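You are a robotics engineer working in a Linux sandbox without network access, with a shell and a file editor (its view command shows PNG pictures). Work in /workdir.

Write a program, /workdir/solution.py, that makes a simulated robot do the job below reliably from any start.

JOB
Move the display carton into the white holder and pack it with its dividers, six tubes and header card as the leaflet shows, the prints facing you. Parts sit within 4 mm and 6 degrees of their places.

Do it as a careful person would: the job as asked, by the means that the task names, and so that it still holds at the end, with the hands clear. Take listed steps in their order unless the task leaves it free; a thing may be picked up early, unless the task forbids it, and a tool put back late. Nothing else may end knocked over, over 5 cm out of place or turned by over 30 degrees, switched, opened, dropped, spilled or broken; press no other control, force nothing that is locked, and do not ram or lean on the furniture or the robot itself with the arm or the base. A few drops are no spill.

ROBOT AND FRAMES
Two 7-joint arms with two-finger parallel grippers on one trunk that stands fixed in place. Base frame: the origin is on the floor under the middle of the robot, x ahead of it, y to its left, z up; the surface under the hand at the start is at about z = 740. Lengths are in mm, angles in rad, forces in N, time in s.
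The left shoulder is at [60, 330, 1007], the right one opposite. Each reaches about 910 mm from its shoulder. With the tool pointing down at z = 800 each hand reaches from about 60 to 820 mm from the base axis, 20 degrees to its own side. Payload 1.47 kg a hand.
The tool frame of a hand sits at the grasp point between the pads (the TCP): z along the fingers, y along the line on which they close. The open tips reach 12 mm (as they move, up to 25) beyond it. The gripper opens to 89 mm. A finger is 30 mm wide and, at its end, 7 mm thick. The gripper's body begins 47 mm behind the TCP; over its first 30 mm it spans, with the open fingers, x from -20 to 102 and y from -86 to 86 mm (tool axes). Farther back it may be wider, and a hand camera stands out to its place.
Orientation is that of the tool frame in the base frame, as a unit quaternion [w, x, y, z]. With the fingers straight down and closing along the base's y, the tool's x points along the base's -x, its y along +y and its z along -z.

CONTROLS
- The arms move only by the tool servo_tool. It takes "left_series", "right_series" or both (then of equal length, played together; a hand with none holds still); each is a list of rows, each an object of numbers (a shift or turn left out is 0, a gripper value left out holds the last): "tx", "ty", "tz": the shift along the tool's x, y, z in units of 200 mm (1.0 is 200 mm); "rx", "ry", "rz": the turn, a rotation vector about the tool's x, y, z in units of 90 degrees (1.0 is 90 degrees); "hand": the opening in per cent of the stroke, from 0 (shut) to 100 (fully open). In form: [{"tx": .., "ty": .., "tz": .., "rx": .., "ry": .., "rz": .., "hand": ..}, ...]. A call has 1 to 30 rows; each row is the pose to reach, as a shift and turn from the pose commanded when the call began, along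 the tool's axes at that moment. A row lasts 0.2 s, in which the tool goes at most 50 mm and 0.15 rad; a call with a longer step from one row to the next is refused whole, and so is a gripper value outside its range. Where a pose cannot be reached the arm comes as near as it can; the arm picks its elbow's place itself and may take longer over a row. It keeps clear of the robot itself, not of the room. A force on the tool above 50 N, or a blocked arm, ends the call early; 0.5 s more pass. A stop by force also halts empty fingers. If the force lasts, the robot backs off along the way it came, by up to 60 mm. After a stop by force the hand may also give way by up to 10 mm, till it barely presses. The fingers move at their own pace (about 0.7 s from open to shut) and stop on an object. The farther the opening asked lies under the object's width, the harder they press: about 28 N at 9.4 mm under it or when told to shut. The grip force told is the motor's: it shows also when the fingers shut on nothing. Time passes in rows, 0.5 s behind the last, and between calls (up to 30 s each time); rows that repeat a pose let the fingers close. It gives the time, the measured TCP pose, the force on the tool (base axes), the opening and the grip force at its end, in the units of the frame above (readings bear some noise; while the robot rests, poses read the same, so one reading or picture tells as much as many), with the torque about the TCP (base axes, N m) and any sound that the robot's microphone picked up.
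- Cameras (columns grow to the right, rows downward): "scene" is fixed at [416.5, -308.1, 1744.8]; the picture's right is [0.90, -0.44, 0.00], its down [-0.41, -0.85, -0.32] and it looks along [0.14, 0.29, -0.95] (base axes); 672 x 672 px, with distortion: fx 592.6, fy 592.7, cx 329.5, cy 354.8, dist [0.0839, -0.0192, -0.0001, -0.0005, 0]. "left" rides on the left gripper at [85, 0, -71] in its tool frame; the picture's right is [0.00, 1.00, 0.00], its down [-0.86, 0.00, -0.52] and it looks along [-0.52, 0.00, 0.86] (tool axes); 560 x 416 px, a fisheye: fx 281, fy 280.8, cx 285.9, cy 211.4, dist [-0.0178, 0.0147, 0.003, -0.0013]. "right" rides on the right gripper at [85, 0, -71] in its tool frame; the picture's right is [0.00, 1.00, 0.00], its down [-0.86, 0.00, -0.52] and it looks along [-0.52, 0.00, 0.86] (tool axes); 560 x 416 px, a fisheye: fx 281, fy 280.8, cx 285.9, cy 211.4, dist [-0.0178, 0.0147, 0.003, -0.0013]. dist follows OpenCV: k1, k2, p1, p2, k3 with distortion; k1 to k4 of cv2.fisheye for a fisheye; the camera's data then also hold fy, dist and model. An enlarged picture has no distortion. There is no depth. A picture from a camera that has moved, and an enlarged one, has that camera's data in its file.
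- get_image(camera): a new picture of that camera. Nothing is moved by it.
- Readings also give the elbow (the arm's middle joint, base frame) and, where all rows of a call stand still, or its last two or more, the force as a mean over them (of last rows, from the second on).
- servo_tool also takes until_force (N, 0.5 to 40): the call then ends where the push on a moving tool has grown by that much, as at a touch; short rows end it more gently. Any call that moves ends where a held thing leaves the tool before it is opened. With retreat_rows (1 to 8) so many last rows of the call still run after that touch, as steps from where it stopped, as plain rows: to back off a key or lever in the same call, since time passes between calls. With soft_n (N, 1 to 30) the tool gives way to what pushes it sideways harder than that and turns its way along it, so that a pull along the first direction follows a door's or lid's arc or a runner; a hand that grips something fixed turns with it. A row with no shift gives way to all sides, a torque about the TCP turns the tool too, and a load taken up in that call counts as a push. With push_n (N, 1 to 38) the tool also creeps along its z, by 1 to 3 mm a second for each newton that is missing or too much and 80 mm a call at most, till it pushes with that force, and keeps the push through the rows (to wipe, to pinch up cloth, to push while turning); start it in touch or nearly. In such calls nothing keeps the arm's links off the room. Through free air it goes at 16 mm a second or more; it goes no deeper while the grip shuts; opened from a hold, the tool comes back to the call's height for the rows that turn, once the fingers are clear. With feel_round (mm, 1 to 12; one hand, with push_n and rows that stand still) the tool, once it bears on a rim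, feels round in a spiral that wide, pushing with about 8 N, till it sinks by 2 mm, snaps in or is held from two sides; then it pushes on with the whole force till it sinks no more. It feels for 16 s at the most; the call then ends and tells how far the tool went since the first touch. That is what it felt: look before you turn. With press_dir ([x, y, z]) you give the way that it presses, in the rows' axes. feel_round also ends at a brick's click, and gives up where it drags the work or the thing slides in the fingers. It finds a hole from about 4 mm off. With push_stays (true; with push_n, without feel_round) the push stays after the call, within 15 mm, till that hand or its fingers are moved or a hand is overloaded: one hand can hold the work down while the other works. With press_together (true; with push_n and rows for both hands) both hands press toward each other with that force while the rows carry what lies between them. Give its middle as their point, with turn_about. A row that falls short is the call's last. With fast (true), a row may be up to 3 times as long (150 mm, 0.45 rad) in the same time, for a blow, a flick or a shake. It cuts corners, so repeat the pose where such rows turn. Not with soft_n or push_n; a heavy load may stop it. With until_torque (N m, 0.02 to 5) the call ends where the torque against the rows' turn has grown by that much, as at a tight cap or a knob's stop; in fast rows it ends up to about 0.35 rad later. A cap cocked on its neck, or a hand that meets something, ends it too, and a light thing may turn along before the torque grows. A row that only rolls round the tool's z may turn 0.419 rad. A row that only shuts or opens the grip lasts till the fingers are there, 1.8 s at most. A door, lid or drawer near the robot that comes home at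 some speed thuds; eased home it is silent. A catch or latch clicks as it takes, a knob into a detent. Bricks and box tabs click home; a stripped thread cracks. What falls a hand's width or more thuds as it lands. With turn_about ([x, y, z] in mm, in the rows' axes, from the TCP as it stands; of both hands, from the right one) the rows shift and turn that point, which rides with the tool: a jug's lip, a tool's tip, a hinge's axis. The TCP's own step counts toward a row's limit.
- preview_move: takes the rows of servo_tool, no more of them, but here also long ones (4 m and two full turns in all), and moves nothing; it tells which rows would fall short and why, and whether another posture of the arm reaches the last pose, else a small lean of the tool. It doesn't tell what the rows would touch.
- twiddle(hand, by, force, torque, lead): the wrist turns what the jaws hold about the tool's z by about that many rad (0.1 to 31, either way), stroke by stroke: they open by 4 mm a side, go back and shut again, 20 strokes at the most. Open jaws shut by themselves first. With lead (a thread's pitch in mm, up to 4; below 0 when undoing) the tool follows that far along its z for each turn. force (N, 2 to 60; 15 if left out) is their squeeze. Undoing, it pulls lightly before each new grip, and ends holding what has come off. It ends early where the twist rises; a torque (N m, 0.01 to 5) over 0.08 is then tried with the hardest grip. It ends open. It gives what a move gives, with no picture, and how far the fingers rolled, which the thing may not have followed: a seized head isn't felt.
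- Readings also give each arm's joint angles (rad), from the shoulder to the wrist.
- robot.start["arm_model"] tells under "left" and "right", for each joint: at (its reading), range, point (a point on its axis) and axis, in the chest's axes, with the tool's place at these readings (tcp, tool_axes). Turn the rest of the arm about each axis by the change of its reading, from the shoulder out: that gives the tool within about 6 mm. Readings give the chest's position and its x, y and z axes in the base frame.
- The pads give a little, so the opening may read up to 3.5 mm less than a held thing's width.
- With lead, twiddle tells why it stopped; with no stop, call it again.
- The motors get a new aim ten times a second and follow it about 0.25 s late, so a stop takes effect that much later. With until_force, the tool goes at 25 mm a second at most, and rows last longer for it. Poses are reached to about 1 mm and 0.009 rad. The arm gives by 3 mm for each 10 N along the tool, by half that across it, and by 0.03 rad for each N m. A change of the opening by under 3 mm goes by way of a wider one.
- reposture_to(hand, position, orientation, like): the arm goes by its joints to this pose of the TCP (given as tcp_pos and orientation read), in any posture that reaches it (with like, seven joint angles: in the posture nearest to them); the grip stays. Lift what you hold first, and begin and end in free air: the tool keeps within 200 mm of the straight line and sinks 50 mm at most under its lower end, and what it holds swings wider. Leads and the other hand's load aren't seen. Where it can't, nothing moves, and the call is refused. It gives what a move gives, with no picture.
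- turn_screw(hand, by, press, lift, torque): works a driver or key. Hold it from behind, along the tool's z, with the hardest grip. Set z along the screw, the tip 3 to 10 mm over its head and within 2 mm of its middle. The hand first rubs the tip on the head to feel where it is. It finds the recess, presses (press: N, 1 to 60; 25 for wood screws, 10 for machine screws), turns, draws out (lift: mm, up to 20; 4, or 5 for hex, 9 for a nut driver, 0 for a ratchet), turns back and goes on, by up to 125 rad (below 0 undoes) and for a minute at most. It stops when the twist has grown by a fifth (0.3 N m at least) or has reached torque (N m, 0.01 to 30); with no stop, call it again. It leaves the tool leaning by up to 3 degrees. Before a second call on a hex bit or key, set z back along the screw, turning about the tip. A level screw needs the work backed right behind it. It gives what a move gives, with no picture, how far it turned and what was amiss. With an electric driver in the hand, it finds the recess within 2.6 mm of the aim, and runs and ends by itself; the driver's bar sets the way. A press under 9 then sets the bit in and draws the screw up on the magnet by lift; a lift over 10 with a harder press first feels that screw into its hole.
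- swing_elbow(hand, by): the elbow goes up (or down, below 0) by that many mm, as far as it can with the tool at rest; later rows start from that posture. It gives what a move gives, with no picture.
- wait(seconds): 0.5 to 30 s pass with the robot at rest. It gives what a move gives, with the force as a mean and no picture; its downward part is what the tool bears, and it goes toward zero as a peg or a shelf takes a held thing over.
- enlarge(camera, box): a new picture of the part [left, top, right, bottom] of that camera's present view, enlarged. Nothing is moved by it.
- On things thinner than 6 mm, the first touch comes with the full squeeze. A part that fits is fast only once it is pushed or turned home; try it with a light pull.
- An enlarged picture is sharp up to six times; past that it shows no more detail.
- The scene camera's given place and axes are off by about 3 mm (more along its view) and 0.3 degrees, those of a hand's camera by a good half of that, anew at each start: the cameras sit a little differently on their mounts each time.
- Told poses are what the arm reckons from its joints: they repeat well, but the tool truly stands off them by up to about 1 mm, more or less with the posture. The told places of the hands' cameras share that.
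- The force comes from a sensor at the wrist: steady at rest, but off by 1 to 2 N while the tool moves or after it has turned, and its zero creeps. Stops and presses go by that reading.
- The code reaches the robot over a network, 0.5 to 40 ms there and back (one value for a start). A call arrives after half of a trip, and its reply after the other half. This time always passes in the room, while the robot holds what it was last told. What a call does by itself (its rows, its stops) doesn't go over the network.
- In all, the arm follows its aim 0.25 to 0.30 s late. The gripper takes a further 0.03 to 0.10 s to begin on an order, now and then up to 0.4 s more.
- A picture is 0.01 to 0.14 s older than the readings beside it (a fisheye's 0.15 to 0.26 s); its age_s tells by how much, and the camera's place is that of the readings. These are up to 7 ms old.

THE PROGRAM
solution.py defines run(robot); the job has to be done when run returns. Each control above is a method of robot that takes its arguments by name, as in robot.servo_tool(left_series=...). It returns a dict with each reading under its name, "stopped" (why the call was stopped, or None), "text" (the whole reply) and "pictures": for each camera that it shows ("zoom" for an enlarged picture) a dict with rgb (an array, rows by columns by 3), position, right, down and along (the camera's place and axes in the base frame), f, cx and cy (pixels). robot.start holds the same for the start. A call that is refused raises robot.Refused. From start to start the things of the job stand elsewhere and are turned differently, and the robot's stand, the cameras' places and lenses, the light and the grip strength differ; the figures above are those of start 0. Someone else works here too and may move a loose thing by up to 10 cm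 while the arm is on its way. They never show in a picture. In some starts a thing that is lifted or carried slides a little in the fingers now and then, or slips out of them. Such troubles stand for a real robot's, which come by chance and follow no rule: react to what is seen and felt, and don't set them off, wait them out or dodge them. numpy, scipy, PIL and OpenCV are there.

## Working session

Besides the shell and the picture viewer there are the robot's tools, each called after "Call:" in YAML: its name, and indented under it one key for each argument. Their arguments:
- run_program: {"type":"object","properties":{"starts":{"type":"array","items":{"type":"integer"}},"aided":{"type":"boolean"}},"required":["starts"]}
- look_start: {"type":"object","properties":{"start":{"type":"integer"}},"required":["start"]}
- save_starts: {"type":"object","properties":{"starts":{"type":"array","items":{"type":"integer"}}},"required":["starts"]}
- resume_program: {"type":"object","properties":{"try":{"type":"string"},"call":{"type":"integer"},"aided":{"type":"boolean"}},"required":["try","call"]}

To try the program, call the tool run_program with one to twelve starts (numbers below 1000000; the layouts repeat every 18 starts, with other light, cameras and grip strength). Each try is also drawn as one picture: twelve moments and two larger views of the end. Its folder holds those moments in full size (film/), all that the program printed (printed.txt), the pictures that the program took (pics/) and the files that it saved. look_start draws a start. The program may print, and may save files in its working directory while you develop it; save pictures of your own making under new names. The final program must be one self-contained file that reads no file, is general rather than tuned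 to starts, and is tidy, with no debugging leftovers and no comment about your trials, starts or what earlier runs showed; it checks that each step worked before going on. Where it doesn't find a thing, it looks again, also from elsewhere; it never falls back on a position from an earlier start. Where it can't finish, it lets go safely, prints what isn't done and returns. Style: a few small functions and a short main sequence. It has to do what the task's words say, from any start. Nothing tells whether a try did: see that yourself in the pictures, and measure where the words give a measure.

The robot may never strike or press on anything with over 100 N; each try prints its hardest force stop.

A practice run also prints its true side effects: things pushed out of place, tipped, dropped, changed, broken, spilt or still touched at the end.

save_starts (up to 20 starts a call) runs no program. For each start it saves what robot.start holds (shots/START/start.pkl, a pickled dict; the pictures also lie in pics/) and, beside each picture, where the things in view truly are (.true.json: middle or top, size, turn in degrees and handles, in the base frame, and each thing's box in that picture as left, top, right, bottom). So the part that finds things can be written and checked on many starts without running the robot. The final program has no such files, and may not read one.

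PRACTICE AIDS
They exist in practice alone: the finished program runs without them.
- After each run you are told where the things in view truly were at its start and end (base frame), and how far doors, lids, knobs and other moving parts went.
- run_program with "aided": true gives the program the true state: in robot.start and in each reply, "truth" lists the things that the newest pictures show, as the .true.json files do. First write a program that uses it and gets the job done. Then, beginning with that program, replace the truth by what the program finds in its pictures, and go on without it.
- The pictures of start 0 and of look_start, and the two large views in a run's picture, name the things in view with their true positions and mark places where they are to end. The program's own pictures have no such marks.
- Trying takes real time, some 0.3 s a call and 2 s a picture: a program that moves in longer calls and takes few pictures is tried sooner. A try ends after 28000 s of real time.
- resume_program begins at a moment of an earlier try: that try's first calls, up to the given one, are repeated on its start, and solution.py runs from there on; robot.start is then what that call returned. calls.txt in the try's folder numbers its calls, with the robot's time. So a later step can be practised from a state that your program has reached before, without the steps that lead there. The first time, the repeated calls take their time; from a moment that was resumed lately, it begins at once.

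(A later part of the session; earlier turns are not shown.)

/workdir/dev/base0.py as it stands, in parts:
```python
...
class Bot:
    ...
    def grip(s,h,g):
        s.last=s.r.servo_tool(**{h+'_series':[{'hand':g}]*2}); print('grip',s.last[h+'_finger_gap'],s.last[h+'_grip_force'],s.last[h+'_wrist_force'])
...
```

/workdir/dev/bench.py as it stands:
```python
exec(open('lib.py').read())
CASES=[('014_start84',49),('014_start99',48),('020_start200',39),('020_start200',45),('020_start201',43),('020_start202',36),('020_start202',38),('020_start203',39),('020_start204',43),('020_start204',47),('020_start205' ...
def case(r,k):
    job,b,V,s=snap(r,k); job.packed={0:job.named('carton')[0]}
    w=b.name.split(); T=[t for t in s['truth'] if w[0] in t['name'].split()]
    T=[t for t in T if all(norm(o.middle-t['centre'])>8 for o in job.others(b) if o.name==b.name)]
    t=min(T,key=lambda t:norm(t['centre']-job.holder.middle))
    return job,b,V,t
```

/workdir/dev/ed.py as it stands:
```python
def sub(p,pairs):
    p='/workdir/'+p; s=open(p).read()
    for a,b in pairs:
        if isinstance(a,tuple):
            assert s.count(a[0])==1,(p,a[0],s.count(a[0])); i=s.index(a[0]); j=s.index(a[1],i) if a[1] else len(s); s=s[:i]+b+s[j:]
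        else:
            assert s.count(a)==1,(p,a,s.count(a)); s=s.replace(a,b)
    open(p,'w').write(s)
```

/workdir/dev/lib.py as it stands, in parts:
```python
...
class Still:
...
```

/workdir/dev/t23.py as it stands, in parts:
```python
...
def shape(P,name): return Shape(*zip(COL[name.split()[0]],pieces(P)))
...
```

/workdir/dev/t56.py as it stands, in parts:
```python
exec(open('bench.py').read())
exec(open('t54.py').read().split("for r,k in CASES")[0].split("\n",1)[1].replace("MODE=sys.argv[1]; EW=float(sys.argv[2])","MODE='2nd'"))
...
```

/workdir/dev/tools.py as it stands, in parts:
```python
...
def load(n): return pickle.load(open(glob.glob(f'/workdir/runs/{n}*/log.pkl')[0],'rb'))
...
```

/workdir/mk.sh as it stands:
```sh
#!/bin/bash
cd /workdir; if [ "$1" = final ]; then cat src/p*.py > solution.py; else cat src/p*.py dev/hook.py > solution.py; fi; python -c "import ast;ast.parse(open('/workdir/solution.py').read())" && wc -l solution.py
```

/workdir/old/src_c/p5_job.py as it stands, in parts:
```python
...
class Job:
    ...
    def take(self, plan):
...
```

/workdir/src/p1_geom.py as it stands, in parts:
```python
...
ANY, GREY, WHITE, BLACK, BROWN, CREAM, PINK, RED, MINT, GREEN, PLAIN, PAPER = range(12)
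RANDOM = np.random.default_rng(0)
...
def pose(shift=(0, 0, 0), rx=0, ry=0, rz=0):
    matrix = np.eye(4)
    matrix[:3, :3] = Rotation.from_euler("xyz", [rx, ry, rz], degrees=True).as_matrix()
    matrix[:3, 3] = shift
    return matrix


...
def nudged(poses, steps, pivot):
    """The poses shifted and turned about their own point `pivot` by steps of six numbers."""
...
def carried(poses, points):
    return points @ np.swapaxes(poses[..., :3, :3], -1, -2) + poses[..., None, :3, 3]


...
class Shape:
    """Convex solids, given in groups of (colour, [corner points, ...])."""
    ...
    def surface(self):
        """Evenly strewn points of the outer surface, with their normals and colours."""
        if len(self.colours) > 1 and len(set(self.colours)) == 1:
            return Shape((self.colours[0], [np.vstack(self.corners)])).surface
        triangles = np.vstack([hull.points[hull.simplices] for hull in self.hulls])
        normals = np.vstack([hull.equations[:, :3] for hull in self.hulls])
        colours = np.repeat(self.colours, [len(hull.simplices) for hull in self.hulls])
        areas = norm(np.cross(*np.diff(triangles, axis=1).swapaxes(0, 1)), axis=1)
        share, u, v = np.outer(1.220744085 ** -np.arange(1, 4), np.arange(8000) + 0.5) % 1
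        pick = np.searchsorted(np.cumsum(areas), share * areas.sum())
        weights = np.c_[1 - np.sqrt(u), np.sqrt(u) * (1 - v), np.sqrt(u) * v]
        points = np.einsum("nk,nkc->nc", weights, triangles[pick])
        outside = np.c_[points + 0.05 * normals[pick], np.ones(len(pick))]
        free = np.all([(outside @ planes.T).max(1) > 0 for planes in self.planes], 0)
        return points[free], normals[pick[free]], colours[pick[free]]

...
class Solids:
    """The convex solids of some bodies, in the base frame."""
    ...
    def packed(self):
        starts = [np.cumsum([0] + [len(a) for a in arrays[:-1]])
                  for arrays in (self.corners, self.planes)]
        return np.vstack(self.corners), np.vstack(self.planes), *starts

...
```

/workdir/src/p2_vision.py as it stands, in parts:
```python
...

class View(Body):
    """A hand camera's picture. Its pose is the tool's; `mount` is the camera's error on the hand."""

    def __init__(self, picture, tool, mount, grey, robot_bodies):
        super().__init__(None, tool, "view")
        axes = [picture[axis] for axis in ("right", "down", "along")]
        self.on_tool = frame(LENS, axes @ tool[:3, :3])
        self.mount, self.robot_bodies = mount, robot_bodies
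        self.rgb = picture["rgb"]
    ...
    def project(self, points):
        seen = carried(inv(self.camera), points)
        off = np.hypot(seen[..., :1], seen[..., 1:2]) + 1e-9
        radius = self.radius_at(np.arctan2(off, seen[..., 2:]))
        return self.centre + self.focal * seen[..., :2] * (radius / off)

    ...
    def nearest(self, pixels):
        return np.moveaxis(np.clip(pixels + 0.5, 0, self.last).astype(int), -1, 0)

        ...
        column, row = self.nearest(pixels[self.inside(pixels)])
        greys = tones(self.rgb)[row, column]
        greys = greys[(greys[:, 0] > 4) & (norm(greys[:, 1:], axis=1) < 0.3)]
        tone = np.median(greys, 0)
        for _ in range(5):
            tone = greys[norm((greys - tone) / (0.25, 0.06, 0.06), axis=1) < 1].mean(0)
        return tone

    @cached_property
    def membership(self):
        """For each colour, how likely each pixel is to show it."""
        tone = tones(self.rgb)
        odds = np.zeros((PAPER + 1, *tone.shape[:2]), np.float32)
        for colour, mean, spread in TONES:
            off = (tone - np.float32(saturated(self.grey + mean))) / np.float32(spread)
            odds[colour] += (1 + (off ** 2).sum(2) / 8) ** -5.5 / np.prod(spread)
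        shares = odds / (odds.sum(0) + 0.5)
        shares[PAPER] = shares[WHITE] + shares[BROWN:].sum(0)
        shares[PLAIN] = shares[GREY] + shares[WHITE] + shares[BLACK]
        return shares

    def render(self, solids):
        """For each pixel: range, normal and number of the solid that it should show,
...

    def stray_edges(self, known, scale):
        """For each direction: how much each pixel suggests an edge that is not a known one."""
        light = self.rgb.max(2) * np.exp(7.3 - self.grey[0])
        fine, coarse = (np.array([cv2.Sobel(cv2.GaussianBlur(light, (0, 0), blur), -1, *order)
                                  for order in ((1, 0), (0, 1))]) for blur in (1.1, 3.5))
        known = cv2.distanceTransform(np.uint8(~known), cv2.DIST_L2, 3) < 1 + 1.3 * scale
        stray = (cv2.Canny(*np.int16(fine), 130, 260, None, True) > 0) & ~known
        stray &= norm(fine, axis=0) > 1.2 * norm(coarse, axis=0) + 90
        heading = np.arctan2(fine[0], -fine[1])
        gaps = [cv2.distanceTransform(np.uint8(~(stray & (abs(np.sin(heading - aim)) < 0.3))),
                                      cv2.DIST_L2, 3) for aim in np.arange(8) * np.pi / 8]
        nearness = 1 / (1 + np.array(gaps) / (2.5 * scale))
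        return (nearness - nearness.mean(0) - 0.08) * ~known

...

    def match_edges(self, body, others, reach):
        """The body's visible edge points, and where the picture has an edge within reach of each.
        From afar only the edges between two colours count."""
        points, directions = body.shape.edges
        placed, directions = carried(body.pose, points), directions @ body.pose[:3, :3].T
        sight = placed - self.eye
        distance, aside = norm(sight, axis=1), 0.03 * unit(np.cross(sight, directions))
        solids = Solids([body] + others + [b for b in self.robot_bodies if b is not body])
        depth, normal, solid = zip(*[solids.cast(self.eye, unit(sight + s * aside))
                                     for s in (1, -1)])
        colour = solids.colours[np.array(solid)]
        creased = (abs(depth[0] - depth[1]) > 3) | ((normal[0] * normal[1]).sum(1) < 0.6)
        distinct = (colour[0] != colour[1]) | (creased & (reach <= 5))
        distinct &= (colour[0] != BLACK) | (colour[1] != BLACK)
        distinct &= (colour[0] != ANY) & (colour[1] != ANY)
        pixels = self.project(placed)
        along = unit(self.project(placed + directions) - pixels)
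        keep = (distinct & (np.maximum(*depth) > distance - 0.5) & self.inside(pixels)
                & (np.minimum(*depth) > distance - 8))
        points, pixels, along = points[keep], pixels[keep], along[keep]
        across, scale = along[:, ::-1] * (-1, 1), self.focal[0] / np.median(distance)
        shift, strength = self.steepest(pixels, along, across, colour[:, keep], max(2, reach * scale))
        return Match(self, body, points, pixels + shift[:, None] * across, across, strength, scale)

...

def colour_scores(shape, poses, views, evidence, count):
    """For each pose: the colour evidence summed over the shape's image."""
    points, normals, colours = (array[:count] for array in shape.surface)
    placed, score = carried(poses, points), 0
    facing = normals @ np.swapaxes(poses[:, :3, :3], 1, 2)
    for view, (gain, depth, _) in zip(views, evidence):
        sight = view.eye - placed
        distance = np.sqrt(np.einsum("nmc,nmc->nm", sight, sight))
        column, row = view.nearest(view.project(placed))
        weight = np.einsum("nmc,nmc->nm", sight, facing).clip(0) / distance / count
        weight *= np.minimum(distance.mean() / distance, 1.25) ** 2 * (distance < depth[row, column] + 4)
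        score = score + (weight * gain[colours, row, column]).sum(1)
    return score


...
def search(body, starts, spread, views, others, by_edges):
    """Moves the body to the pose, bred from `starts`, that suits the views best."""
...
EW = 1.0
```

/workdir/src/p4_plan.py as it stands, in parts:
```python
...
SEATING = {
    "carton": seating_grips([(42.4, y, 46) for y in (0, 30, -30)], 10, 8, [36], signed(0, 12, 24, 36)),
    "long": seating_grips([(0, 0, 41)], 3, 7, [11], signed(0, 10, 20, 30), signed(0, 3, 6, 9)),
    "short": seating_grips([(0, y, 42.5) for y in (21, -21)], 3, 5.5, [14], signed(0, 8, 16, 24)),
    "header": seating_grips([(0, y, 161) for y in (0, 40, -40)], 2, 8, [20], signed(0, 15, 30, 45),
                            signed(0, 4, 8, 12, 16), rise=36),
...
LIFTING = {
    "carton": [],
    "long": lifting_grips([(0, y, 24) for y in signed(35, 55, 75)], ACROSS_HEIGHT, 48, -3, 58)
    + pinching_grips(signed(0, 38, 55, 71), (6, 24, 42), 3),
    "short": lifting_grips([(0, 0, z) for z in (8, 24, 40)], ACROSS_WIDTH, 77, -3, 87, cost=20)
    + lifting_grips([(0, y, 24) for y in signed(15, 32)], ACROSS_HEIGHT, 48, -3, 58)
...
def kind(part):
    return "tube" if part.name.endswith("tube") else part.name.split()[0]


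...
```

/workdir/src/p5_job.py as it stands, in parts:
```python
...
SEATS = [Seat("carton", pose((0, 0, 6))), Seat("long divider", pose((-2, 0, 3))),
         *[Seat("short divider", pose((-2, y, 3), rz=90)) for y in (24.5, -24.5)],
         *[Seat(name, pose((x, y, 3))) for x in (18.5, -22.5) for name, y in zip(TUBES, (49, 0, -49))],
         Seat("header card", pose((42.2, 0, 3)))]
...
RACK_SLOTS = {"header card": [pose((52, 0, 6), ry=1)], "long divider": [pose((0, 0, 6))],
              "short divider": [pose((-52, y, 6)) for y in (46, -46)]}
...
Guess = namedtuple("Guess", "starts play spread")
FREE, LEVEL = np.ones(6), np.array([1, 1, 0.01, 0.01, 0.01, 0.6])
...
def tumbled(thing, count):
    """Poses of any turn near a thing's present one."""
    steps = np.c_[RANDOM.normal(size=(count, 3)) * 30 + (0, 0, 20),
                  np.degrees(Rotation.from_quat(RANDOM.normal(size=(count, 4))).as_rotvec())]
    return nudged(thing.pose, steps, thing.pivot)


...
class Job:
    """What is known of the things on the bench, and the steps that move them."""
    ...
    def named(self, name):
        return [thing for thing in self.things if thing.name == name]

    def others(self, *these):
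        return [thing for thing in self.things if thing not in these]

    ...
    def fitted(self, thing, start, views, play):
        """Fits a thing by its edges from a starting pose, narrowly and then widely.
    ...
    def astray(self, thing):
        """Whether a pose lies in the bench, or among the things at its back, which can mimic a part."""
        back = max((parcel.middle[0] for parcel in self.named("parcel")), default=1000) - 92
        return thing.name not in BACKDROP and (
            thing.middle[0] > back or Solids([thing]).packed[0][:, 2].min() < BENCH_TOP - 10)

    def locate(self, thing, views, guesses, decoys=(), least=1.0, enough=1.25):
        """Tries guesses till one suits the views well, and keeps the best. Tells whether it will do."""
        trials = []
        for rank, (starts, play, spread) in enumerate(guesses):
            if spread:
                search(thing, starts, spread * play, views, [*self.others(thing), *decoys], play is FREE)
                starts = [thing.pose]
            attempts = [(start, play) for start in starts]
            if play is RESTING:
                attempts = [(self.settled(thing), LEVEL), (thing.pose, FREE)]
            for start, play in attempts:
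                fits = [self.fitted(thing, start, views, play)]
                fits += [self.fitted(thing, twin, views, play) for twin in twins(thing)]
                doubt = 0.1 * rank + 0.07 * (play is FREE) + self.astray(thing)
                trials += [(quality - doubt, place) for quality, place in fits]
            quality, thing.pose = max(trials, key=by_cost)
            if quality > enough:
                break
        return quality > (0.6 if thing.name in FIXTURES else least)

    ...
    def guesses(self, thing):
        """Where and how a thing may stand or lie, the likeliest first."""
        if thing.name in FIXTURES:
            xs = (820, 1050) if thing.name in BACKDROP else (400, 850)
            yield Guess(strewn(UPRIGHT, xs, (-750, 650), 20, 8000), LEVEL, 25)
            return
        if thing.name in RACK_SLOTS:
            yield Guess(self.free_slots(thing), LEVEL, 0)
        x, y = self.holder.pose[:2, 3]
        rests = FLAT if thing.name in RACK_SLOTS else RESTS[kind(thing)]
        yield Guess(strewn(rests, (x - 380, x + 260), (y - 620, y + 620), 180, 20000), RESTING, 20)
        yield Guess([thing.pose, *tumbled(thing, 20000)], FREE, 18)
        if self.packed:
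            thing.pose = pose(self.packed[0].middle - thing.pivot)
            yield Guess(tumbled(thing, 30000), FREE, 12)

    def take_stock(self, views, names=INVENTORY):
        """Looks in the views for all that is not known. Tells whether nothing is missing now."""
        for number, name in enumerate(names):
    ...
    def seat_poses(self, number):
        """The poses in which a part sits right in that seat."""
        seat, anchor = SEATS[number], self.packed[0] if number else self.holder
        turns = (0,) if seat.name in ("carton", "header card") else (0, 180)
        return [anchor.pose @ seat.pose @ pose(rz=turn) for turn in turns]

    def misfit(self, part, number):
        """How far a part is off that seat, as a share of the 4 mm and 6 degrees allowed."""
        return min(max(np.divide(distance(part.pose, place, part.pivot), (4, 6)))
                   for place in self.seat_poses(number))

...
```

```bash
cd /workdir/dev; export OMP_NUM_THREADS=1 OPENBLAS_NUM_THREADS=1; cat > edg.py <<'E'
import functools
P=dict(far=4,reg=0,ew=1,lo=130,soft=2.5,rank=1,miss=1,base=0.08,gam=1)
P.update(eval(sys.argv[1]) if len(sys.argv)>1 else {}); EW=P['ew']
@functools.lru_cache(None)
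def rim(shape):
    return Shape((BROWN,[np.vstack(shape.corners)])).edges
def slopes(image, blur):
    return np.array([cv2.Sobel(cv2.GaussianBlur(image, (0, 0), blur), -1, *order) for order in ((1, 0), (0, 1))])
def gaps_to(marks):
    return np.array([cv2.distanceTransform(np.uint8(~m), cv2.DIST_L2, 3) for m in marks])
def by_heading(edges, slope, width=0.3):
    heading = np.arctan2(slope[0], -slope[1])
    return np.array([edges & (abs(np.sin(heading - aim)) < width) for aim in np.arange(8) * np.pi / 8])
def evidence(self, others, focus):
    solids = Solids(others + self.robot_bodies)
    depth, normal, solid, expected = self.render(solids)
    gain = self.membership - expected
    gain[ANY], gain[PLAIN] = 0, np.minimum(gain[PLAIN], 0)
    scale = self.focal[0] / norm(focus - self.eye)
    look = np.dstack([normal, solids.colours[solid], depth * scale / 25]).astype(np.float32)
    known = cv2.morphologyEx(look, cv2.MORPH_GRADIENT, np.ones((2, 2))).max(2) > 0.5
    gx, gy = slopes(np.float32(known), 1.0)
    a, b = (cv2.GaussianBlur(x, (0, 0), 2.5) for x in (gx * gx - gy * gy, 2 * gx * gy))
    half = np.arctan2(b, a) / 2
    known_h = by_heading(known, np.array([np.cos(half), np.sin(half)]), 0.3)
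    light = (self.rgb.max(2) * np.exp(-self.grey[0]))**P['gam'] * np.exp(7.3)/P['gam']*0.5**(1-P['gam'])
    fine, coarse = slopes(light, 1.1), slopes(light, 3.5)
    edges = (cv2.Canny(*np.int16(fine), P['lo'], 2*P['lo'], None, True) > 0)
    sharp = edges & (norm(fine, axis=0) > 1.2 * norm(coarse, axis=0) + 90)
    real_h = by_heading(sharp, fine)
    own = gaps_to(known_h)
    heading = np.rint(np.arctan2(fine[0], -fine[1]) * 8 / np.pi).astype(int) % 8
    stray = np.take_along_axis(own, heading[None], 0)[0] > P['far'] * scale
    stray &= gaps_to([known])[0] > 1+0.5*scale
    nearness = 1 / (1 + gaps_to(real_h & stray) / (P['soft'] * scale))
    missing = known & (gaps_to([edges])[0] > 2.5 * scale)
    self.dbg=known,sharp,stray,missing
    gain[BROWN] += P['reg'] * scale * cv2.GaussianBlur(np.float32(P['miss']*0.4*missing - 1.0*(sharp&~stray)-0.3*(sharp&stray)), (0, 0), 1.5*scale)
    return gain, depth, (nearness - nearness.mean(0) - P['base']) * (own > 1.5 * scale)
View.evidence=evidence
def edge_scores(shape, poses, views, evidence, count):
    E=rim(shape); pick = np.linspace(0, len(E[0]) - 1, count).astype(int)
    points, directions = (array[pick] for array in E)
    placed, ahead, S,W = carried(poses, points), carried(poses, points + directions), [],[]
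    for view, (_, depth, stray) in zip(views, evidence):
        if view.bend is not None: continue
        pixels = view.project(placed)
        along, (column, row) = view.project(ahead) - pixels, view.nearest(pixels)
        heading = np.rint(np.arctan2(along[..., 1], along[..., 0]) * 8 / np.pi).astype(int) % 8
        visible = norm(placed - view.eye, axis=2) < depth[row, column] + 2
        S.append(stray[heading, row, column]*visible)
    if P['rank']<0: return np.sum(S,0).mean(1)
    return 4*np.sort(S,0)[P['rank']].mean(1)
TRUE={**pickle.load(open('true0.pkl','rb')),**pickle.load(open('true1.pkl','rb'))}
E
cat > t57.py <<'E'
exec(open('bench.py').read()); exec(open('edg.py').read())
n=0;out=[]
for r,k in CASES:
    job,b,V,t=case(r,k); Z=[v for v in V if v.bend is None]; O=job.others(b)
    ev=[v.evidence(O,job.packed[0].middle) for v in Z]
    for v,e in zip(Z,ev): v.evidence=lambda *a,e=e:e
    def sc(T): return colour_scores(b.shape,T[None],Z,ev,2500)[0]+EW*edge_scores(b.shape,T[None],Z,ev,600)[0]
    o=f"{r[-3:]}#{k} T{sc(TRUE[r,k]):.2f}"
    for rep in range(2):
        b.pose=pose(job.packed[0].middle-b.pivot); search(b,tumbled(b,30000),12*FREE,Z,O,True); e=norm(b.middle-t['centre']); n+=e<14
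        o+=" ." if e<14 else f" X{sc(b.pose):.2f}"
    out.append(o)
print(sys.argv[1],n,'/',2*len(CASES),'; '.join(out))
E
(python t57.py "dict()" > o1.txt &  python t57.py "dict(reg=10)" > o2.txt; wait; python t57.py "dict(rank=-1)" >> o1.txt &  python t57.py "dict(reg=10,rank=-1)" >> o2.txt; wait); cat o1.txt o2.txt
```

```text
dict() 21 / 28 t84#49 T0.97 . .; t99#48 T0.67 . .; 200#39 T1.02 . .; 200#45 T1.07 . X0.21; 201#43 T0.51 . X0.46; 202#36 T0.87 . .; 202#38 T0.39 . .; 203#39 T0.85 . .; 204#43 T0.89 X0.20 X0.17; 204#47 T0.63 . X0.16; 205#43 T0.72 X0.18 .; 206#48 T0.83 . X0.17; 207#41 T0.76 . .; t85#59 T0.67 . .
dict(rank=-1) 23 / 28 t84#49 T1.21 . .; t99#48 T0.85 . .; 200#39 T1.19 . .; 200#45 T1.33 . .; 201#43 T0.69 . X0.58; 202#36 T1.03 . .; 202#38 T0.82 X0.72 .; 203#39 T1.25 . .; 204#43 T1.09 X0.53 X0.49; 204#47 T0.87 . X0.59; 205#43 T0.92 . .; 206#48 T1.06 . .; 207#41 T0.97 . .; t85#59 T0.91 . .
dict(reg=10) 10 / 28 t84#49 T0.91 X0.13 X0.32; t99#48 T0.16 X0.01 X0.01; 200#39 T0.69 . .; 200#45 T1.12 . X0.12; 201#43 T0.05 X0.06 X0.04; 202#36 T0.59 . X0.09; 202#38 T0.02 X0.10 X0.01; 203#39 T0.64 . .; 204#43 T0.90 X0.05 X0.03; 204#47 T0.57 X0.07 X0.07; 205#43 T0.24 X0.02 X0.04; 206#48 T0.92 . .; 207#41 T0.38 X0.06 X0.01; t85#59 T0.61 . .
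dict(reg=10,rank=-1) 16 / 28 t84#49 T1.15 X0.44 .; t99#48 T0.35 X0.14 X0.23; 200#39 T0.86 . .; 200#45 T1.37 . .; 201#43 T0.23 X0.41 X0.47; 202#36 T0.75 . .; 202#38 T0.44 X0.28 .; 203#39 T1.04 . .; 204#43 T1.10 . .; 204#47 T0.81 X0.55 X0.47; 205#43 T0.43 X0.57 X0.45; 206#48 T1.15 . .; 207#41 T0.60 X0.32 X0.26; t85#59 T0.85 . .
```

```bash
cd /workdir/dev; export OMP_NUM_THREADS=1 OPENBLAS_NUM_THREADS=1; cat >> edg.py <<'E'
_es=edge_scores
def edge_scores(shape, poses, views, evidence, count):
    if P['rank']!='med': return _es(shape, poses, views, evidence, count)
    E=rim(shape); pick = np.linspace(0, len(E[0]) - 1, count).astype(int)
    points, directions = (array[pick] for array in E)
    placed, ahead, S,W = carried(poses, points), carried(poses, points + directions), [],[]
    for view, (_, depth, stray) in zip(views, evidence):
        pixels = view.project(placed)
        along, (column, row) = view.project(ahead) - pixels, view.nearest(pixels)
        heading = np.rint(np.arctan2(along[..., 1], along[..., 0]) * 8 / np.pi).astype(int) % 8
        visible = norm(placed - view.eye, axis=2) < depth[row, column] + 2
        S.append(stray[heading, row, column]*visible)
    return 4*np.median(S,0).mean(1)
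def search(body, starts, spread, views, others, by_edges):
    def scores(count):
        score = colour_scores(body.shape, poses, views, evidence, count)
        return score + (by_edges and EW * edge_scores(body.shape, poses, views, evidence, count // 2))
    poses = np.array(starts)
    evidence = [view.evidence(others, poses[:, :3, 3].mean(0)) for view in views]
    rounds = P.get('rounds') or [(60, 200, 1), (100, 80, 0.7), (200, 40, 0.5), (300, 16, 0.3), (600, 8, 0.18),
              (1200, 4, 0.1), (1600, 2, 0.06)]
    for count, keep, share in rounds:
        best = poses[np.argsort(-scores(count))]
        cells = np.round(np.c_[carried(best, body.pivot[None])[:, 0] / (spread[0] * share),
                               best[:, :3, 2]])
        best = best[np.sort(np.unique(cells, axis=0, return_index=True)[1])[:keep]]
        parents = best[np.arange(P.get('kids',150000) // count) % len(best)]
        steps = RANDOM.normal(size=(len(parents), 6)) * spread * share
        poses = np.vstack([best, nudged(parents, steps * (RANDOM.random(steps.shape) < 0.7),
                                        body.pivot)])
    s=scores(2500); body.pose = poses[s.argmax()]; return s.max()
E
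sed -i "s/tumbled(b,30000),12\*FREE/tumbled(b,P.get('n',30000)),P.get('sp',12)*FREE/; s/^n=0;out=\[\]/n=0;out=[];t0=time.time()/; s/'; '.join(out))/round(time.time()-t0),'; '.join(o for o in out if 'X' in o))/; s/for rep in range(2)/for rep in range(3)/; s/2\*len(CASES)/3*len(CASES)/" t57.py
(python t57.py "dict(rank='med')" > o1.txt &  python t57.py "dict(rank='med',soft=5)" > o2.txt; wait; python t57.py "dict(rank=-1,soft=5)" >> o1.txt &  python t57.py "dict(rank='med',soft=4,kids=450000,n=20000)" >> o2.txt; wait); cat o1.txt o2.txt
```

```text
dict(rank='med') 37 / 42 144 200#45 T1.30 . . X0.45; 201#43 T0.64 . . X0.56; 202#38 T0.76 . . X0.64; 204#47 T0.88 . X0.51 .; t85#59 T0.84 X0.79 . .
dict(rank=-1,soft=5) 35 / 42 140 201#43 T0.63 X0.69 X0.68 X0.69; 202#38 T0.76 . X0.72 X0.71; 204#47 T0.83 . X0.69 .; 206#48 T0.98 . X0.56 .
dict(rank='med',soft=5) 37 / 42 144 t84#49 T1.16 X0.75 . .; 201#43 T0.60 X0.61 X0.62 .; 202#38 T0.72 . . X0.67; 206#48 T1.05 . X0.45 .
dict(rank='med',soft=4,kids=450000,n=20000) 37 / 42 230 200#45 T1.25 . X0.63 .; 201#43 T0.62 X0.60 X0.55 X0.61; 202#38 T0.74 . X0.71 .
```

```bash
cd /workdir/dev; export OMP_NUM_THREADS=1 OPENBLAS_NUM_THREADS=1; cp -r ../src ../old/src_g; cat > e1.py <<'E'
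from ed import sub
sub('src/p1_geom.py',[
('''    @cached_property
    def surface(self):''','''    @cached_property
    def wrapped(self):
        return Shape((self.colours[0], [np.vstack(self.corners)]))

    @cached_property
    def surface(self):'''),
('return Shape((self.colours[0], [np.vstack(self.corners)])).surface','return self.wrapped.surface'),
])
sub('src/p2_vision.py',[
('''class View(Body):''','''def slopes_of(image, blur):
    smooth = cv2.GaussianBlur(np.float32(image), (0, 0), blur)
    return np.array([cv2.Sobel(smooth, -1, *order) for order in ((1, 0), (0, 1))])


def eighth(heading):
    """The nearest of eight headings that share half a turn."""
    return np.rint(heading * 8 / np.pi).astype(int) % 8


def gaps_by_heading(edges, heading):
    """For each of eight headings: how far (px) each pixel lies from an edge of about that heading."""
    return np.array([cv2.distanceTransform(np.uint8(~edges | (abs(np.sin(heading - aim)) > 0.3)),
                                           cv2.DIST_L2, 3) for aim in np.arange(8) * np.pi / 8])


class View(Body):'''),
(('    def stray_edges(self, known, scale):','    def match_edges('),'''    def stray_colours(self, others):
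        """How much better each colour explains each pixel than the others do, and their range."""
        depth, _, _, expected = self.render(Solids(others + self.robot_bodies))
        gain = self.membership - expected
        gain[ANY], gain[PLAIN] = 0, np.minimum(gain[PLAIN], 0)
        return gain, depth

    def stray_edges(self, others, focus):
        """For each heading: how near each pixel is to an edge that the others do not explain,
        and their range."""
        solids, scale = Solids(others + self.robot_bodies), self.focal[0] / norm(focus - self.eye)
        depth, normal, solid, _ = self.render(solids)
        look = np.dstack([normal, solids.colours[solid], depth * scale / 25]).astype(np.float32)
        known = cv2.morphologyEx(look, cv2.MORPH_GRADIENT, np.ones((2, 2))).max(2) > 0.5
        dx, dy = slopes_of(known, 1)
        doubled = [cv2.GaussianBlur(part, (0, 0), 2.5) for part in (-2 * dx * dy, dy * dy - dx * dx)]
        off_known = gaps_by_heading(known, np.arctan2(*doubled) / 2) / scale
        light = self.rgb.max(2) * np.exp(7.3 - self.grey[0])
        fine, coarse = slopes_of(light, 1.1), slopes_of(light, 3.5)
        heading = np.arctan2(fine[0], -fine[1])
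        stray = ((cv2.Canny(*np.int16(fine), 130, 260, None, True) > 0)
                 & (norm(fine, axis=0) > 1.2 * norm(coarse, axis=0) + 90)
                 & (np.take_along_axis(off_known, eighth(heading)[None], 0)[0] > 4)
                 & (off_known.min(0) > 1))
        nearness = 1 / (1 + gaps_by_heading(stray, heading) / (2.5 * scale))
        return (nearness - nearness.mean(0) - 0.08) * (off_known > 1.5), depth

'''),
('for view, (gain, depth, _) in zip(views, evidence):','for view, (gain, depth) in evidence.items():'),
('def colour_scores(shape, poses, views, evidence, count):','def colour_scores(shape, poses, evidence, count):'),
(('def edge_scores(',None),'''def edge_scores(shape, poses, evidence, count):
    """For each pose: how well the shape's outline lies on stray edges in most of the views."""
    pick = np.linspace(0, len(shape.wrapped.edges[0]) - 1, count).astype(int)
    points, directions = (array[pick] for array in shape.wrapped.edges)
    placed, ahead, scores = carried(poses, points), carried(poses, points + directions), []
    for view, (nearness, depth) in evidence.items():
        pixels = view.project(placed)
        along, (column, row) = view.project(ahead) - pixels, view.nearest(pixels)
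        visible = norm(placed - view.eye, axis=2) < depth[row, column] + 2
        scores.append(nearness[eighth(np.arctan2(along[..., 1], along[..., 0])), row, column] * visible)
    return len(scores) * np.median(scores, 0).mean(1) if scores else 0


def search(body, starts, spread, views, others, by_edges):
    """Moves the body to the pose, bred from `starts`, that suits the views best.
    Gives how much that pose explains that the others do not."""
    def scores(count):
        return (colour_scores(body.shape, poses, colours, count)
                + edge_scores(body.shape, poses, edges, count // 2))

    poses = np.array(starts)
    colours = {view: view.stray_colours(others) for view in views}
    edges = {view: view.stray_edges(others, poses[:, :3, 3].mean(0))
             for view in views if by_edges and view.bend is None}
    rounds = [(60, 200, 1), (100, 80, 0.7), (200, 40, 0.5), (300, 16, 0.3), (600, 8, 0.18),
              (1200, 4, 0.1), (1600, 2, 0.06)]
    for count, keep, share in rounds:
        best = poses[np.argsort(-scores(count))]
        cells = np.round(np.c_[carried(best, body.pivot[None])[:, 0] / (spread[0] * share),
                               best[:, :3, 2]])
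        best = best[np.sort(np.unique(cells, axis=0, return_index=True)[1])[:keep]]
        parents = best[np.arange(150000 // count) % len(best)]
        steps = RANDOM.normal(size=(len(parents), 6)) * spread * share
        poses = np.vstack([best, nudged(parents, steps * (RANDOM.random(steps.shape) < 0.7),
                                        body.pivot)])
    score, body.pose = max(zip(scores(2500), poses), key=by_cost)
    return score
'''),
])
sub('src/p5_job.py',[
('''            if spread:
                search(thing, starts, spread * play, views, [*self.others(thing), *decoys], play is FREE)
                starts = [thing.pose]
''','''            doubt = 0.1 * rank
            if spread:
                news = search(thing, starts, spread * play, views, [*self.others(thing), *decoys],
                              by_edges=play is FREE and thing.name in RACK_SLOTS)
                starts, doubt = [thing.pose], doubt + max(0, 0.4 - news)
'''),
('''                doubt = 0.1 * rank + 0.07 * (play is FREE) + self.astray(thing)
                trials += [(quality - doubt, place) for quality, place in fits]
''','''                unlikely = doubt + 0.07 * (play is FREE) + self.astray(thing)
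                trials += [(quality - unlikely, place) for quality, place in fits]
'''),
('''            thing.pose = pose(self.packed[0].middle - thing.pivot)
            yield Guess(tumbled(thing, 30000), FREE, 12)
''','''            thing.pose = pose(self.packed[0].middle - thing.pivot)
            seats = [self.seat_poses(number)[0] for number, seat in enumerate(SEATS)
                     if seat.name == thing.name]
            yield Guess([*seats, *tumbled(thing, 30000)], FREE, 12)
'''),
])
E
python e1.py; cat > t58.py <<'E'
exec(open('bench.py').read())
_s=search; N=[]
def search(*a,**k):
    r=_s(*a,**k); N.append(round(float(r),2)); return r
for r,k in CASES[int(sys.argv[1])::2]:
    job,b,V,t=case(r,k); Q=[]; N.clear(); t0=time.time()
    def q(th,*a):
        x=Job.fitted(job,th,*a); Q.append(round(float(x[0]),2)); return x
    job.fitted=q
    ok=job.locate(b,V,job.guesses(b),enough=1.45); print(r,k,b.name,ok,Q,N,'err',round(norm(b.middle-t['centre'])),round(time.time()-t0),flush=True)
E
(python t58.py 0 > o1.txt &  python t58.py 1 > o2.txt; wait); cat o1.txt o2.txt; cat t35.py
```

```text
014_start84 49 short divider True [0.43, 1.23, 1.31, 1.19, 1.28, 1.75, 1.65] [0.04, 1.43] err 1 25
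020_start200 39 long divider True [0.39, 0.58, 0.53, 0.43, 0.49, 0.95, 1.06, 1.64, 1.72] [0.05, 0.12, 1.09] err 1 34
020_start201 43 short divider True [0.33, 0.37, 1.14, 1.12, 1.04, 1.22, 1.45, 1.44, 1.63] [0.07, 0.46, 0.62] err 1 34
020_start202 38 long divider True [0.41, 1.08, 1.08, 1.43, 1.57, 1.57, 1.78] [0.06, 0.8] err 2 24
020_start204 43 short divider True [0.44, 1.19, 1.19, 1.18, 1.3, 0.33, 1.78, 1.7] [0.04, 0.42, 1.06] err 2 35
020_start205 43 short divider True [0.44, 1.23, 1.29, 1.22, 1.24, 1.58, 1.64, 1.64] [0.04, 0.72, 0.84] err 1 32
020_start207 41 short divider True [0.45, 1.18, 1.16, 1.29, 1.29, 1.71, 1.62, 1.7, 1.63] [0.04, 0.87, 0.93] err 1 37
014_start99 48 short divider True [0.44, 1.2, 1.32, 1.23, 1.26, 1.1, 1.21, 1.64, 1.7] [0.05, 0.24, 0.78] err 0 35
020_start200 45 short divider True [0.4, 1.18, 1.21, 1.17, 1.17, 1.78, 1.68] [0.06, 1.49] err 1 25
020_start202 36 long divider True [0.42, 1.32, 1.36, 1.22, 1.21, 1.67, 1.65, 1.65, 1.73] [0.03, 0.71, 0.97] err 1 35
020_start203 39 long divider True [0.4, 1.22, 1.29, 1.61, 1.8] [0.33] err 1 15
020_start204 47 short divider True [0.39, 0.45, 1.24, 1.3, 1.34, 1.43, 1.7, 1.78] [0.03, 0.8] err 2 28
020_start206 48 short divider True [0.41, 0.43, 0.0, 0.0, 1.22, 1.13, 1.12, 1.34, 1.81, 1.71] [0.04, 0.02, 1.04] err 2 37
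014_start85 59 header card True [0.48, 1.23, 0.6, 0.57, 1.15, 1.28, 0.68, 0.72, 1.2, 1.61, 0.9, 0.92, 1.65, 1.67, 0.9, 0.92, 1.65] [0.57, 1.18, 1.13] err 2 60
exec(open('/workdir/dev/drop.py').read())
s,n=int(sys.argv[1]),int(sys.argv[2]); ims=[]; res=[]; t0=time.time()
for k,(job,part,f) in zip(range(int(sys.argv[3])),cases(s,n)):
    if job.misfit(part,n)<1: res.append('seat'); continue
    plan=job.plan([part],[(0,p) for p in job.seat_poses(n)])
    if plan: res.append(f"{'1' if plan.take.arm is plan.leave.arm else 'P' if plan.take.grip.width<4 else 'E'}{plan.take.grip.opening}{'b' if plan.blockers else ''}")
    else:
        nt=sum(len(job.steps(a,part,LIFTING[kind(part)])) for a in job.arms); res.append(f'NO{k}({nt})'); ims.append(draw(job,part,200,110 if n<10 else 170,az=200 if n<10 else 110))
print(s,n,round(time.time()-t0),' '.join(res)); pickle.dump(ims,open(f'/workdir/dev/no_{n}.pkl','wb'))
```

```bash
cd /workdir/dev; export OMP_NUM_THREADS=1 OPENBLAS_NUM_THREADS=1; cat drop.py; cat > t59.py <<'E'
exec(open('bench.py').read())
TRUE={**pickle.load(open('true0.pkl','rb')),**pickle.load(open('true1.pkl','rb'))}
for r,k in CASES:
    j,b,V,t=case(r,k); b.pose=TRUE[r,k]; job=Job(Still(0)); job.things=j.things; job.packed=j.packed
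    n={'long':1,'short':2,'header':10}[kind(b)]; t0=time.time()
    if n==2 and any(job.misfit(o,2)<1 for o in job.named(b.name) if o is not b): n=3
    plan=job.plan([b],[(0,p) for p in job.seat_poses(n)])
    nt=sum(len(job.steps(a,b,LIFTING[kind(b)]+SEATING[kind(b)])) for a in job.arms)
    print(r,k,b.name,round(t['tilt']),nt,plan and (round(plan.cost),plan.take.arm.side,plan.leave.arm.side,plan.take.grip.width,plan.take.grip.opening,len(plan.blockers)),round(time.time()-t0),flush=True)
E
python t59.py
```

```text
exec(open('/workdir/dev/t17.py').read().split("if __name__")[0])
def world(s,n):
    """scene just before seat n is filled"""
    job=Job(Still(s)); job.things=loadW(s)
    for k in range(n):
        part=job.loose(SEATS[k].name)[-1] if k!=3 else job.loose(SEATS[k].name)[0]
        part.pose=job.seat_poses(k)[0]; job.packed[k]=part
    # no loose tubes on the holder
    job.things=[t for t in job.things if not(t.name in TUBES and t not in job.packed.values() and job.at_holder(t))]
    return job
def sdf(bodies,lo,hi,h=1.0):
    shape=((hi-lo)/h).astype(int); D=np.empty(shape,np.float32); D[:]=np.minimum(4,lo[2]+h*np.arange(shape[2])-BENCH_TOP)
    S=Solids(bodies)
    for c,p in zip(S.corners,S.planes):
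        a=np.clip(((c.min(0)-4-lo)/h).astype(int),0,shape); b=np.clip(((c.max(0)+5-lo)/h).astype(int),0,shape)
        if (b<=a).any(): continue
        g=np.ix_(*[lo[i]+h*np.arange(a[i],b[i],dtype=np.float32) for i in range(3)]); d=None
        for n in p.astype(np.float32):
            e=n[0]*g[0]+n[1]*g[1]+n[2]*g[2]+n[3]; d=e if d is None else np.maximum(d,e)
        sl=tuple(slice(a[i],b[i]) for i in range(3)); D[sl]=np.minimum(D[sl],d)
    return D
def simulate(job,part,poses,vel,T=2.0,dt=3e-4,mu=0.6):
    c=job.holder.pose[:3,3]; lo=np.array([c[0]-260,c[1]-280,730.]); hi=np.array([c[0]+330,c[1]+540,940.])
    others=[b for b in job.others(part)]
    others+= [Body(Shape((GREY,[box((-77.5,77.5),(-99.6,99.6),(-9,6))])),job.named('rack')[0].pose),Body(Shape((GREY,[box((-80,76),(-112,112),(-9,6))])),job.holder.pose)]
    D=sdf(others,lo,hi); sh=np.array(D.shape); Df=D.ravel(); st=np.array([sh[1]*sh[2],sh[2],1])
    P=np.vstack(part.shape.corners); w,hh=np.ptp(P[:,1]),np.ptp(P[:,2]); stp=5 if w*hh<1e4 else 8
    g=[(0,y,z) for y in np.linspace(-w/2+1,w/2-1,int(w/stp)) for z in np.linspace(1,hh-1,int(hh/stp))]
    g+=[(0,y,z) for y in np.linspace(-w/2+1,w/2-1,int(w/2.5)) for z in (1,hh-1)]+[(0,y,z) for y in (-w/2+1,w/2-1) for z in np.linspace(1,hh-1,int(hh/2.5))]
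    g=np.array(g); ins=np.any([(np.c_[g,np.ones(len(g))]@p.T).max(1)<0.01 for p in part.shape.planes],0); g=g[ins]-part.pivot; rad=1.2
    I=np.array([w*w+hh*hh,hh*hh,w*w])/12
    R=poses[:,:3,:3].copy(); x=carried(poses,part.pivot[None])[:,0]; v=vel.copy(); om=RANDOM.normal(size=x.shape)*0.7; N=len(x)
    for k in range(int(T/dt)):
        if k%12==0:
            r=g@R.transpose(0,2,1); q=np.clip(r+x[:,None]-lo+0.5,1,sh-2).astype(int); near=Df[q@st]<3.9; ni,pi=np.nonzero(near)
        F=np.zeros((N,3)); M=np.zeros((N,3))
        if len(ni):
            r=np.einsum('nij,nj->ni',R[ni],g[pi]); p=np.clip(r+x[ni]-lo,1,sh-3); q=(p+0.5).astype(int); i=q@st
            gr=np.stack([Df[i+s]-Df[i-s] for s in st],1)/2; d=rad-(Df[i]+((p-q)*gr).sum(1)); m=d>0
            r,gr,d,n_=r[m],unit(gr[m]),d[m],ni[m]; cnt=np.maximum(np.bincount(n_,minlength=N),1)[n_]**0.8
            u=v[n_]+np.cross(om[n_],r); un=(u*gr).sum(1); fn=np.maximum(0,5e5*d-600*un)/cnt
            ut=u-un[:,None]*gr; sp=norm(ut,axis=1)+1e-9; f=fn[:,None]*gr-ut*(np.minimum(mu*fn,500*sp/cnt)/sp)[:,None]
            np.add.at(F,n_,f); np.add.at(M,n_,np.cross(r,f))
        v+=dt*(F+(0,0,-9810)); ob=np.einsum('nji,nj->ni',R,om); ob+=dt*(np.einsum('nji,nj->ni',R,M)-np.cross(ob,I*ob))/I; om=np.einsum('nij,nj->ni',R,ob)*(1-1.5*dt)
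        x+=dt*v; R=Rotation.from_rotvec(om*dt).as_matrix()@R
    out=np.tile(np.eye(4),(N,1,1)); out[:,:3,:3]=R; out[:,:3,3]=x-R@part.pivot
    return out,norm(v,axis=1)
if 'drop.py' in sys.argv[0]:
    for s,n in eval(sys.argv[1]):
        job=world(s,n); part=job.loose(SEATS[n].name)[-1]; a,b=part.pose,min(job.seat_poses(n),key=lambda p:norm(p-part.pose)); N=40; t0=time.time()
        f=np.clip(RANDOM.uniform(-0.25,1.2,N),0,1); P=np.array([nudged(a,np.r_[k*(b-a)[:3,3],k*np.degrees(turn_between(a,b))],np.zeros(3)) for k in f])
        P[:,2,3]=np.where((f==0)|(f==1),RANDOM.uniform(820,880,N),880); P=nudged(P,RANDOM.normal(size=(N,6))*(1,1,0,2,2,2),part.pivot)
        vel=((f>0)&(f<1))[:,None]*unit((b-a)[:3,3])*RANDOM.uniform(0,200,(N,1))
        out,sp=simulate(job,part,P,vel); pickle.dump((f,out),open(f'/workdir/dev/D{s}_{n}.pkl','wb'))
        print(s,n,round(time.time()-t0),'s; still moving',(sp>15).sum(),flush=True)
def draw(job,part,size=200,half=130,extra=(),az=200):
    c=part.middle; d=unit(np.array([np.cos(np.radians(az)),np.sin(np.radians(az)),1.0])); eye=c+d*900; rt=unit(np.cross([0,0,1],d)); up=np.cross(d,rt)
    u=np.linspace(-half,half,size); rays=unit((c+u[None,:,None]*rt-u[:,None,None]*up).reshape(-1,3)-eye)
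    S=Solids([part]+job.others(part)+[BENCH]+list(extra)); dep,nm,so=S.cast(eye,rays); col=np.vstack([PAL,[(230,230,230)]])[S.colours[so]]; col[S.colours[so]==BLACK]=70; col[S.colours[so]==ANY]=(90,90,160)
    col[(so>=0)&(so<len(part.shape.colours))]=(255,190,40)
    return (col*(0.55+0.45*(nm@unit(np.array([-.5,.3,.8]))))[:,None].clip(0,1)).reshape(size,size,3).astype(np.uint8)
def cases(s,n):
    job=world(s,n); part=job.loose(SEATS[n].name)[-1]; f,out=pickle.load(open(f'/workdir/dev/D{s}_{n}.pkl','rb'))
    for k,p in enumerate(out):
        part.pose=p; yield job,part,f[k]
014_start84 49 short divider 76 104 (159, 'right', 'right', 3, 14, 0) 4
014_start99 48 short divider 18 109 (107, 'left', 'left', 3, 14, 0) 5
020_start200 39 long divider 24 255 (65, 'right', 'right', 3, 11, 0) 11
020_start200 45 short divider 80 109 (372, 'right', 'left', 48, 58, 0) 7
020_start201 43 short divider 0 38 (160, 'right', 'right', 3, 14, 0) 2
020_start202 36 long divider 25 282 (65, 'right', 'right', 3, 11, 0) 11
020_start202 38 long divider 90 54 (305, 'left', 'right', 48, 58, 0) 6
020_start203 39 long divider 91 98 (306, 'left', 'right', 48, 58, 0) 9
020_start204 43 short divider 98 66 (383, 'left', 'right', 48, 58, 0) 3
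020_start204 47 short divider 97 48 None 2
020_start205 43 short divider 0 142 (106, 'right', 'right', 3, 14, 0) 4
020_start206 48 short divider 75 74 (382, 'left', 'right', 77, 87, 0) 4
020_start207 41 short divider 28 216 (105, 'left', 'left', 3, 14, 0) 9
014_start85 59 header card 90 105 (306, 'left', 'right', 2, 12, 0) 19
```

```bash
cd /workdir; echo '{"drop":{"short":0.6,"long":0.5},"where":[0.8,1.08],"skip":[4,5,6,7,8,9,10],"attempts":7,"times":1}' > dev/cfg.json; ./mk.sh
```

```text
1686 solution.py
```

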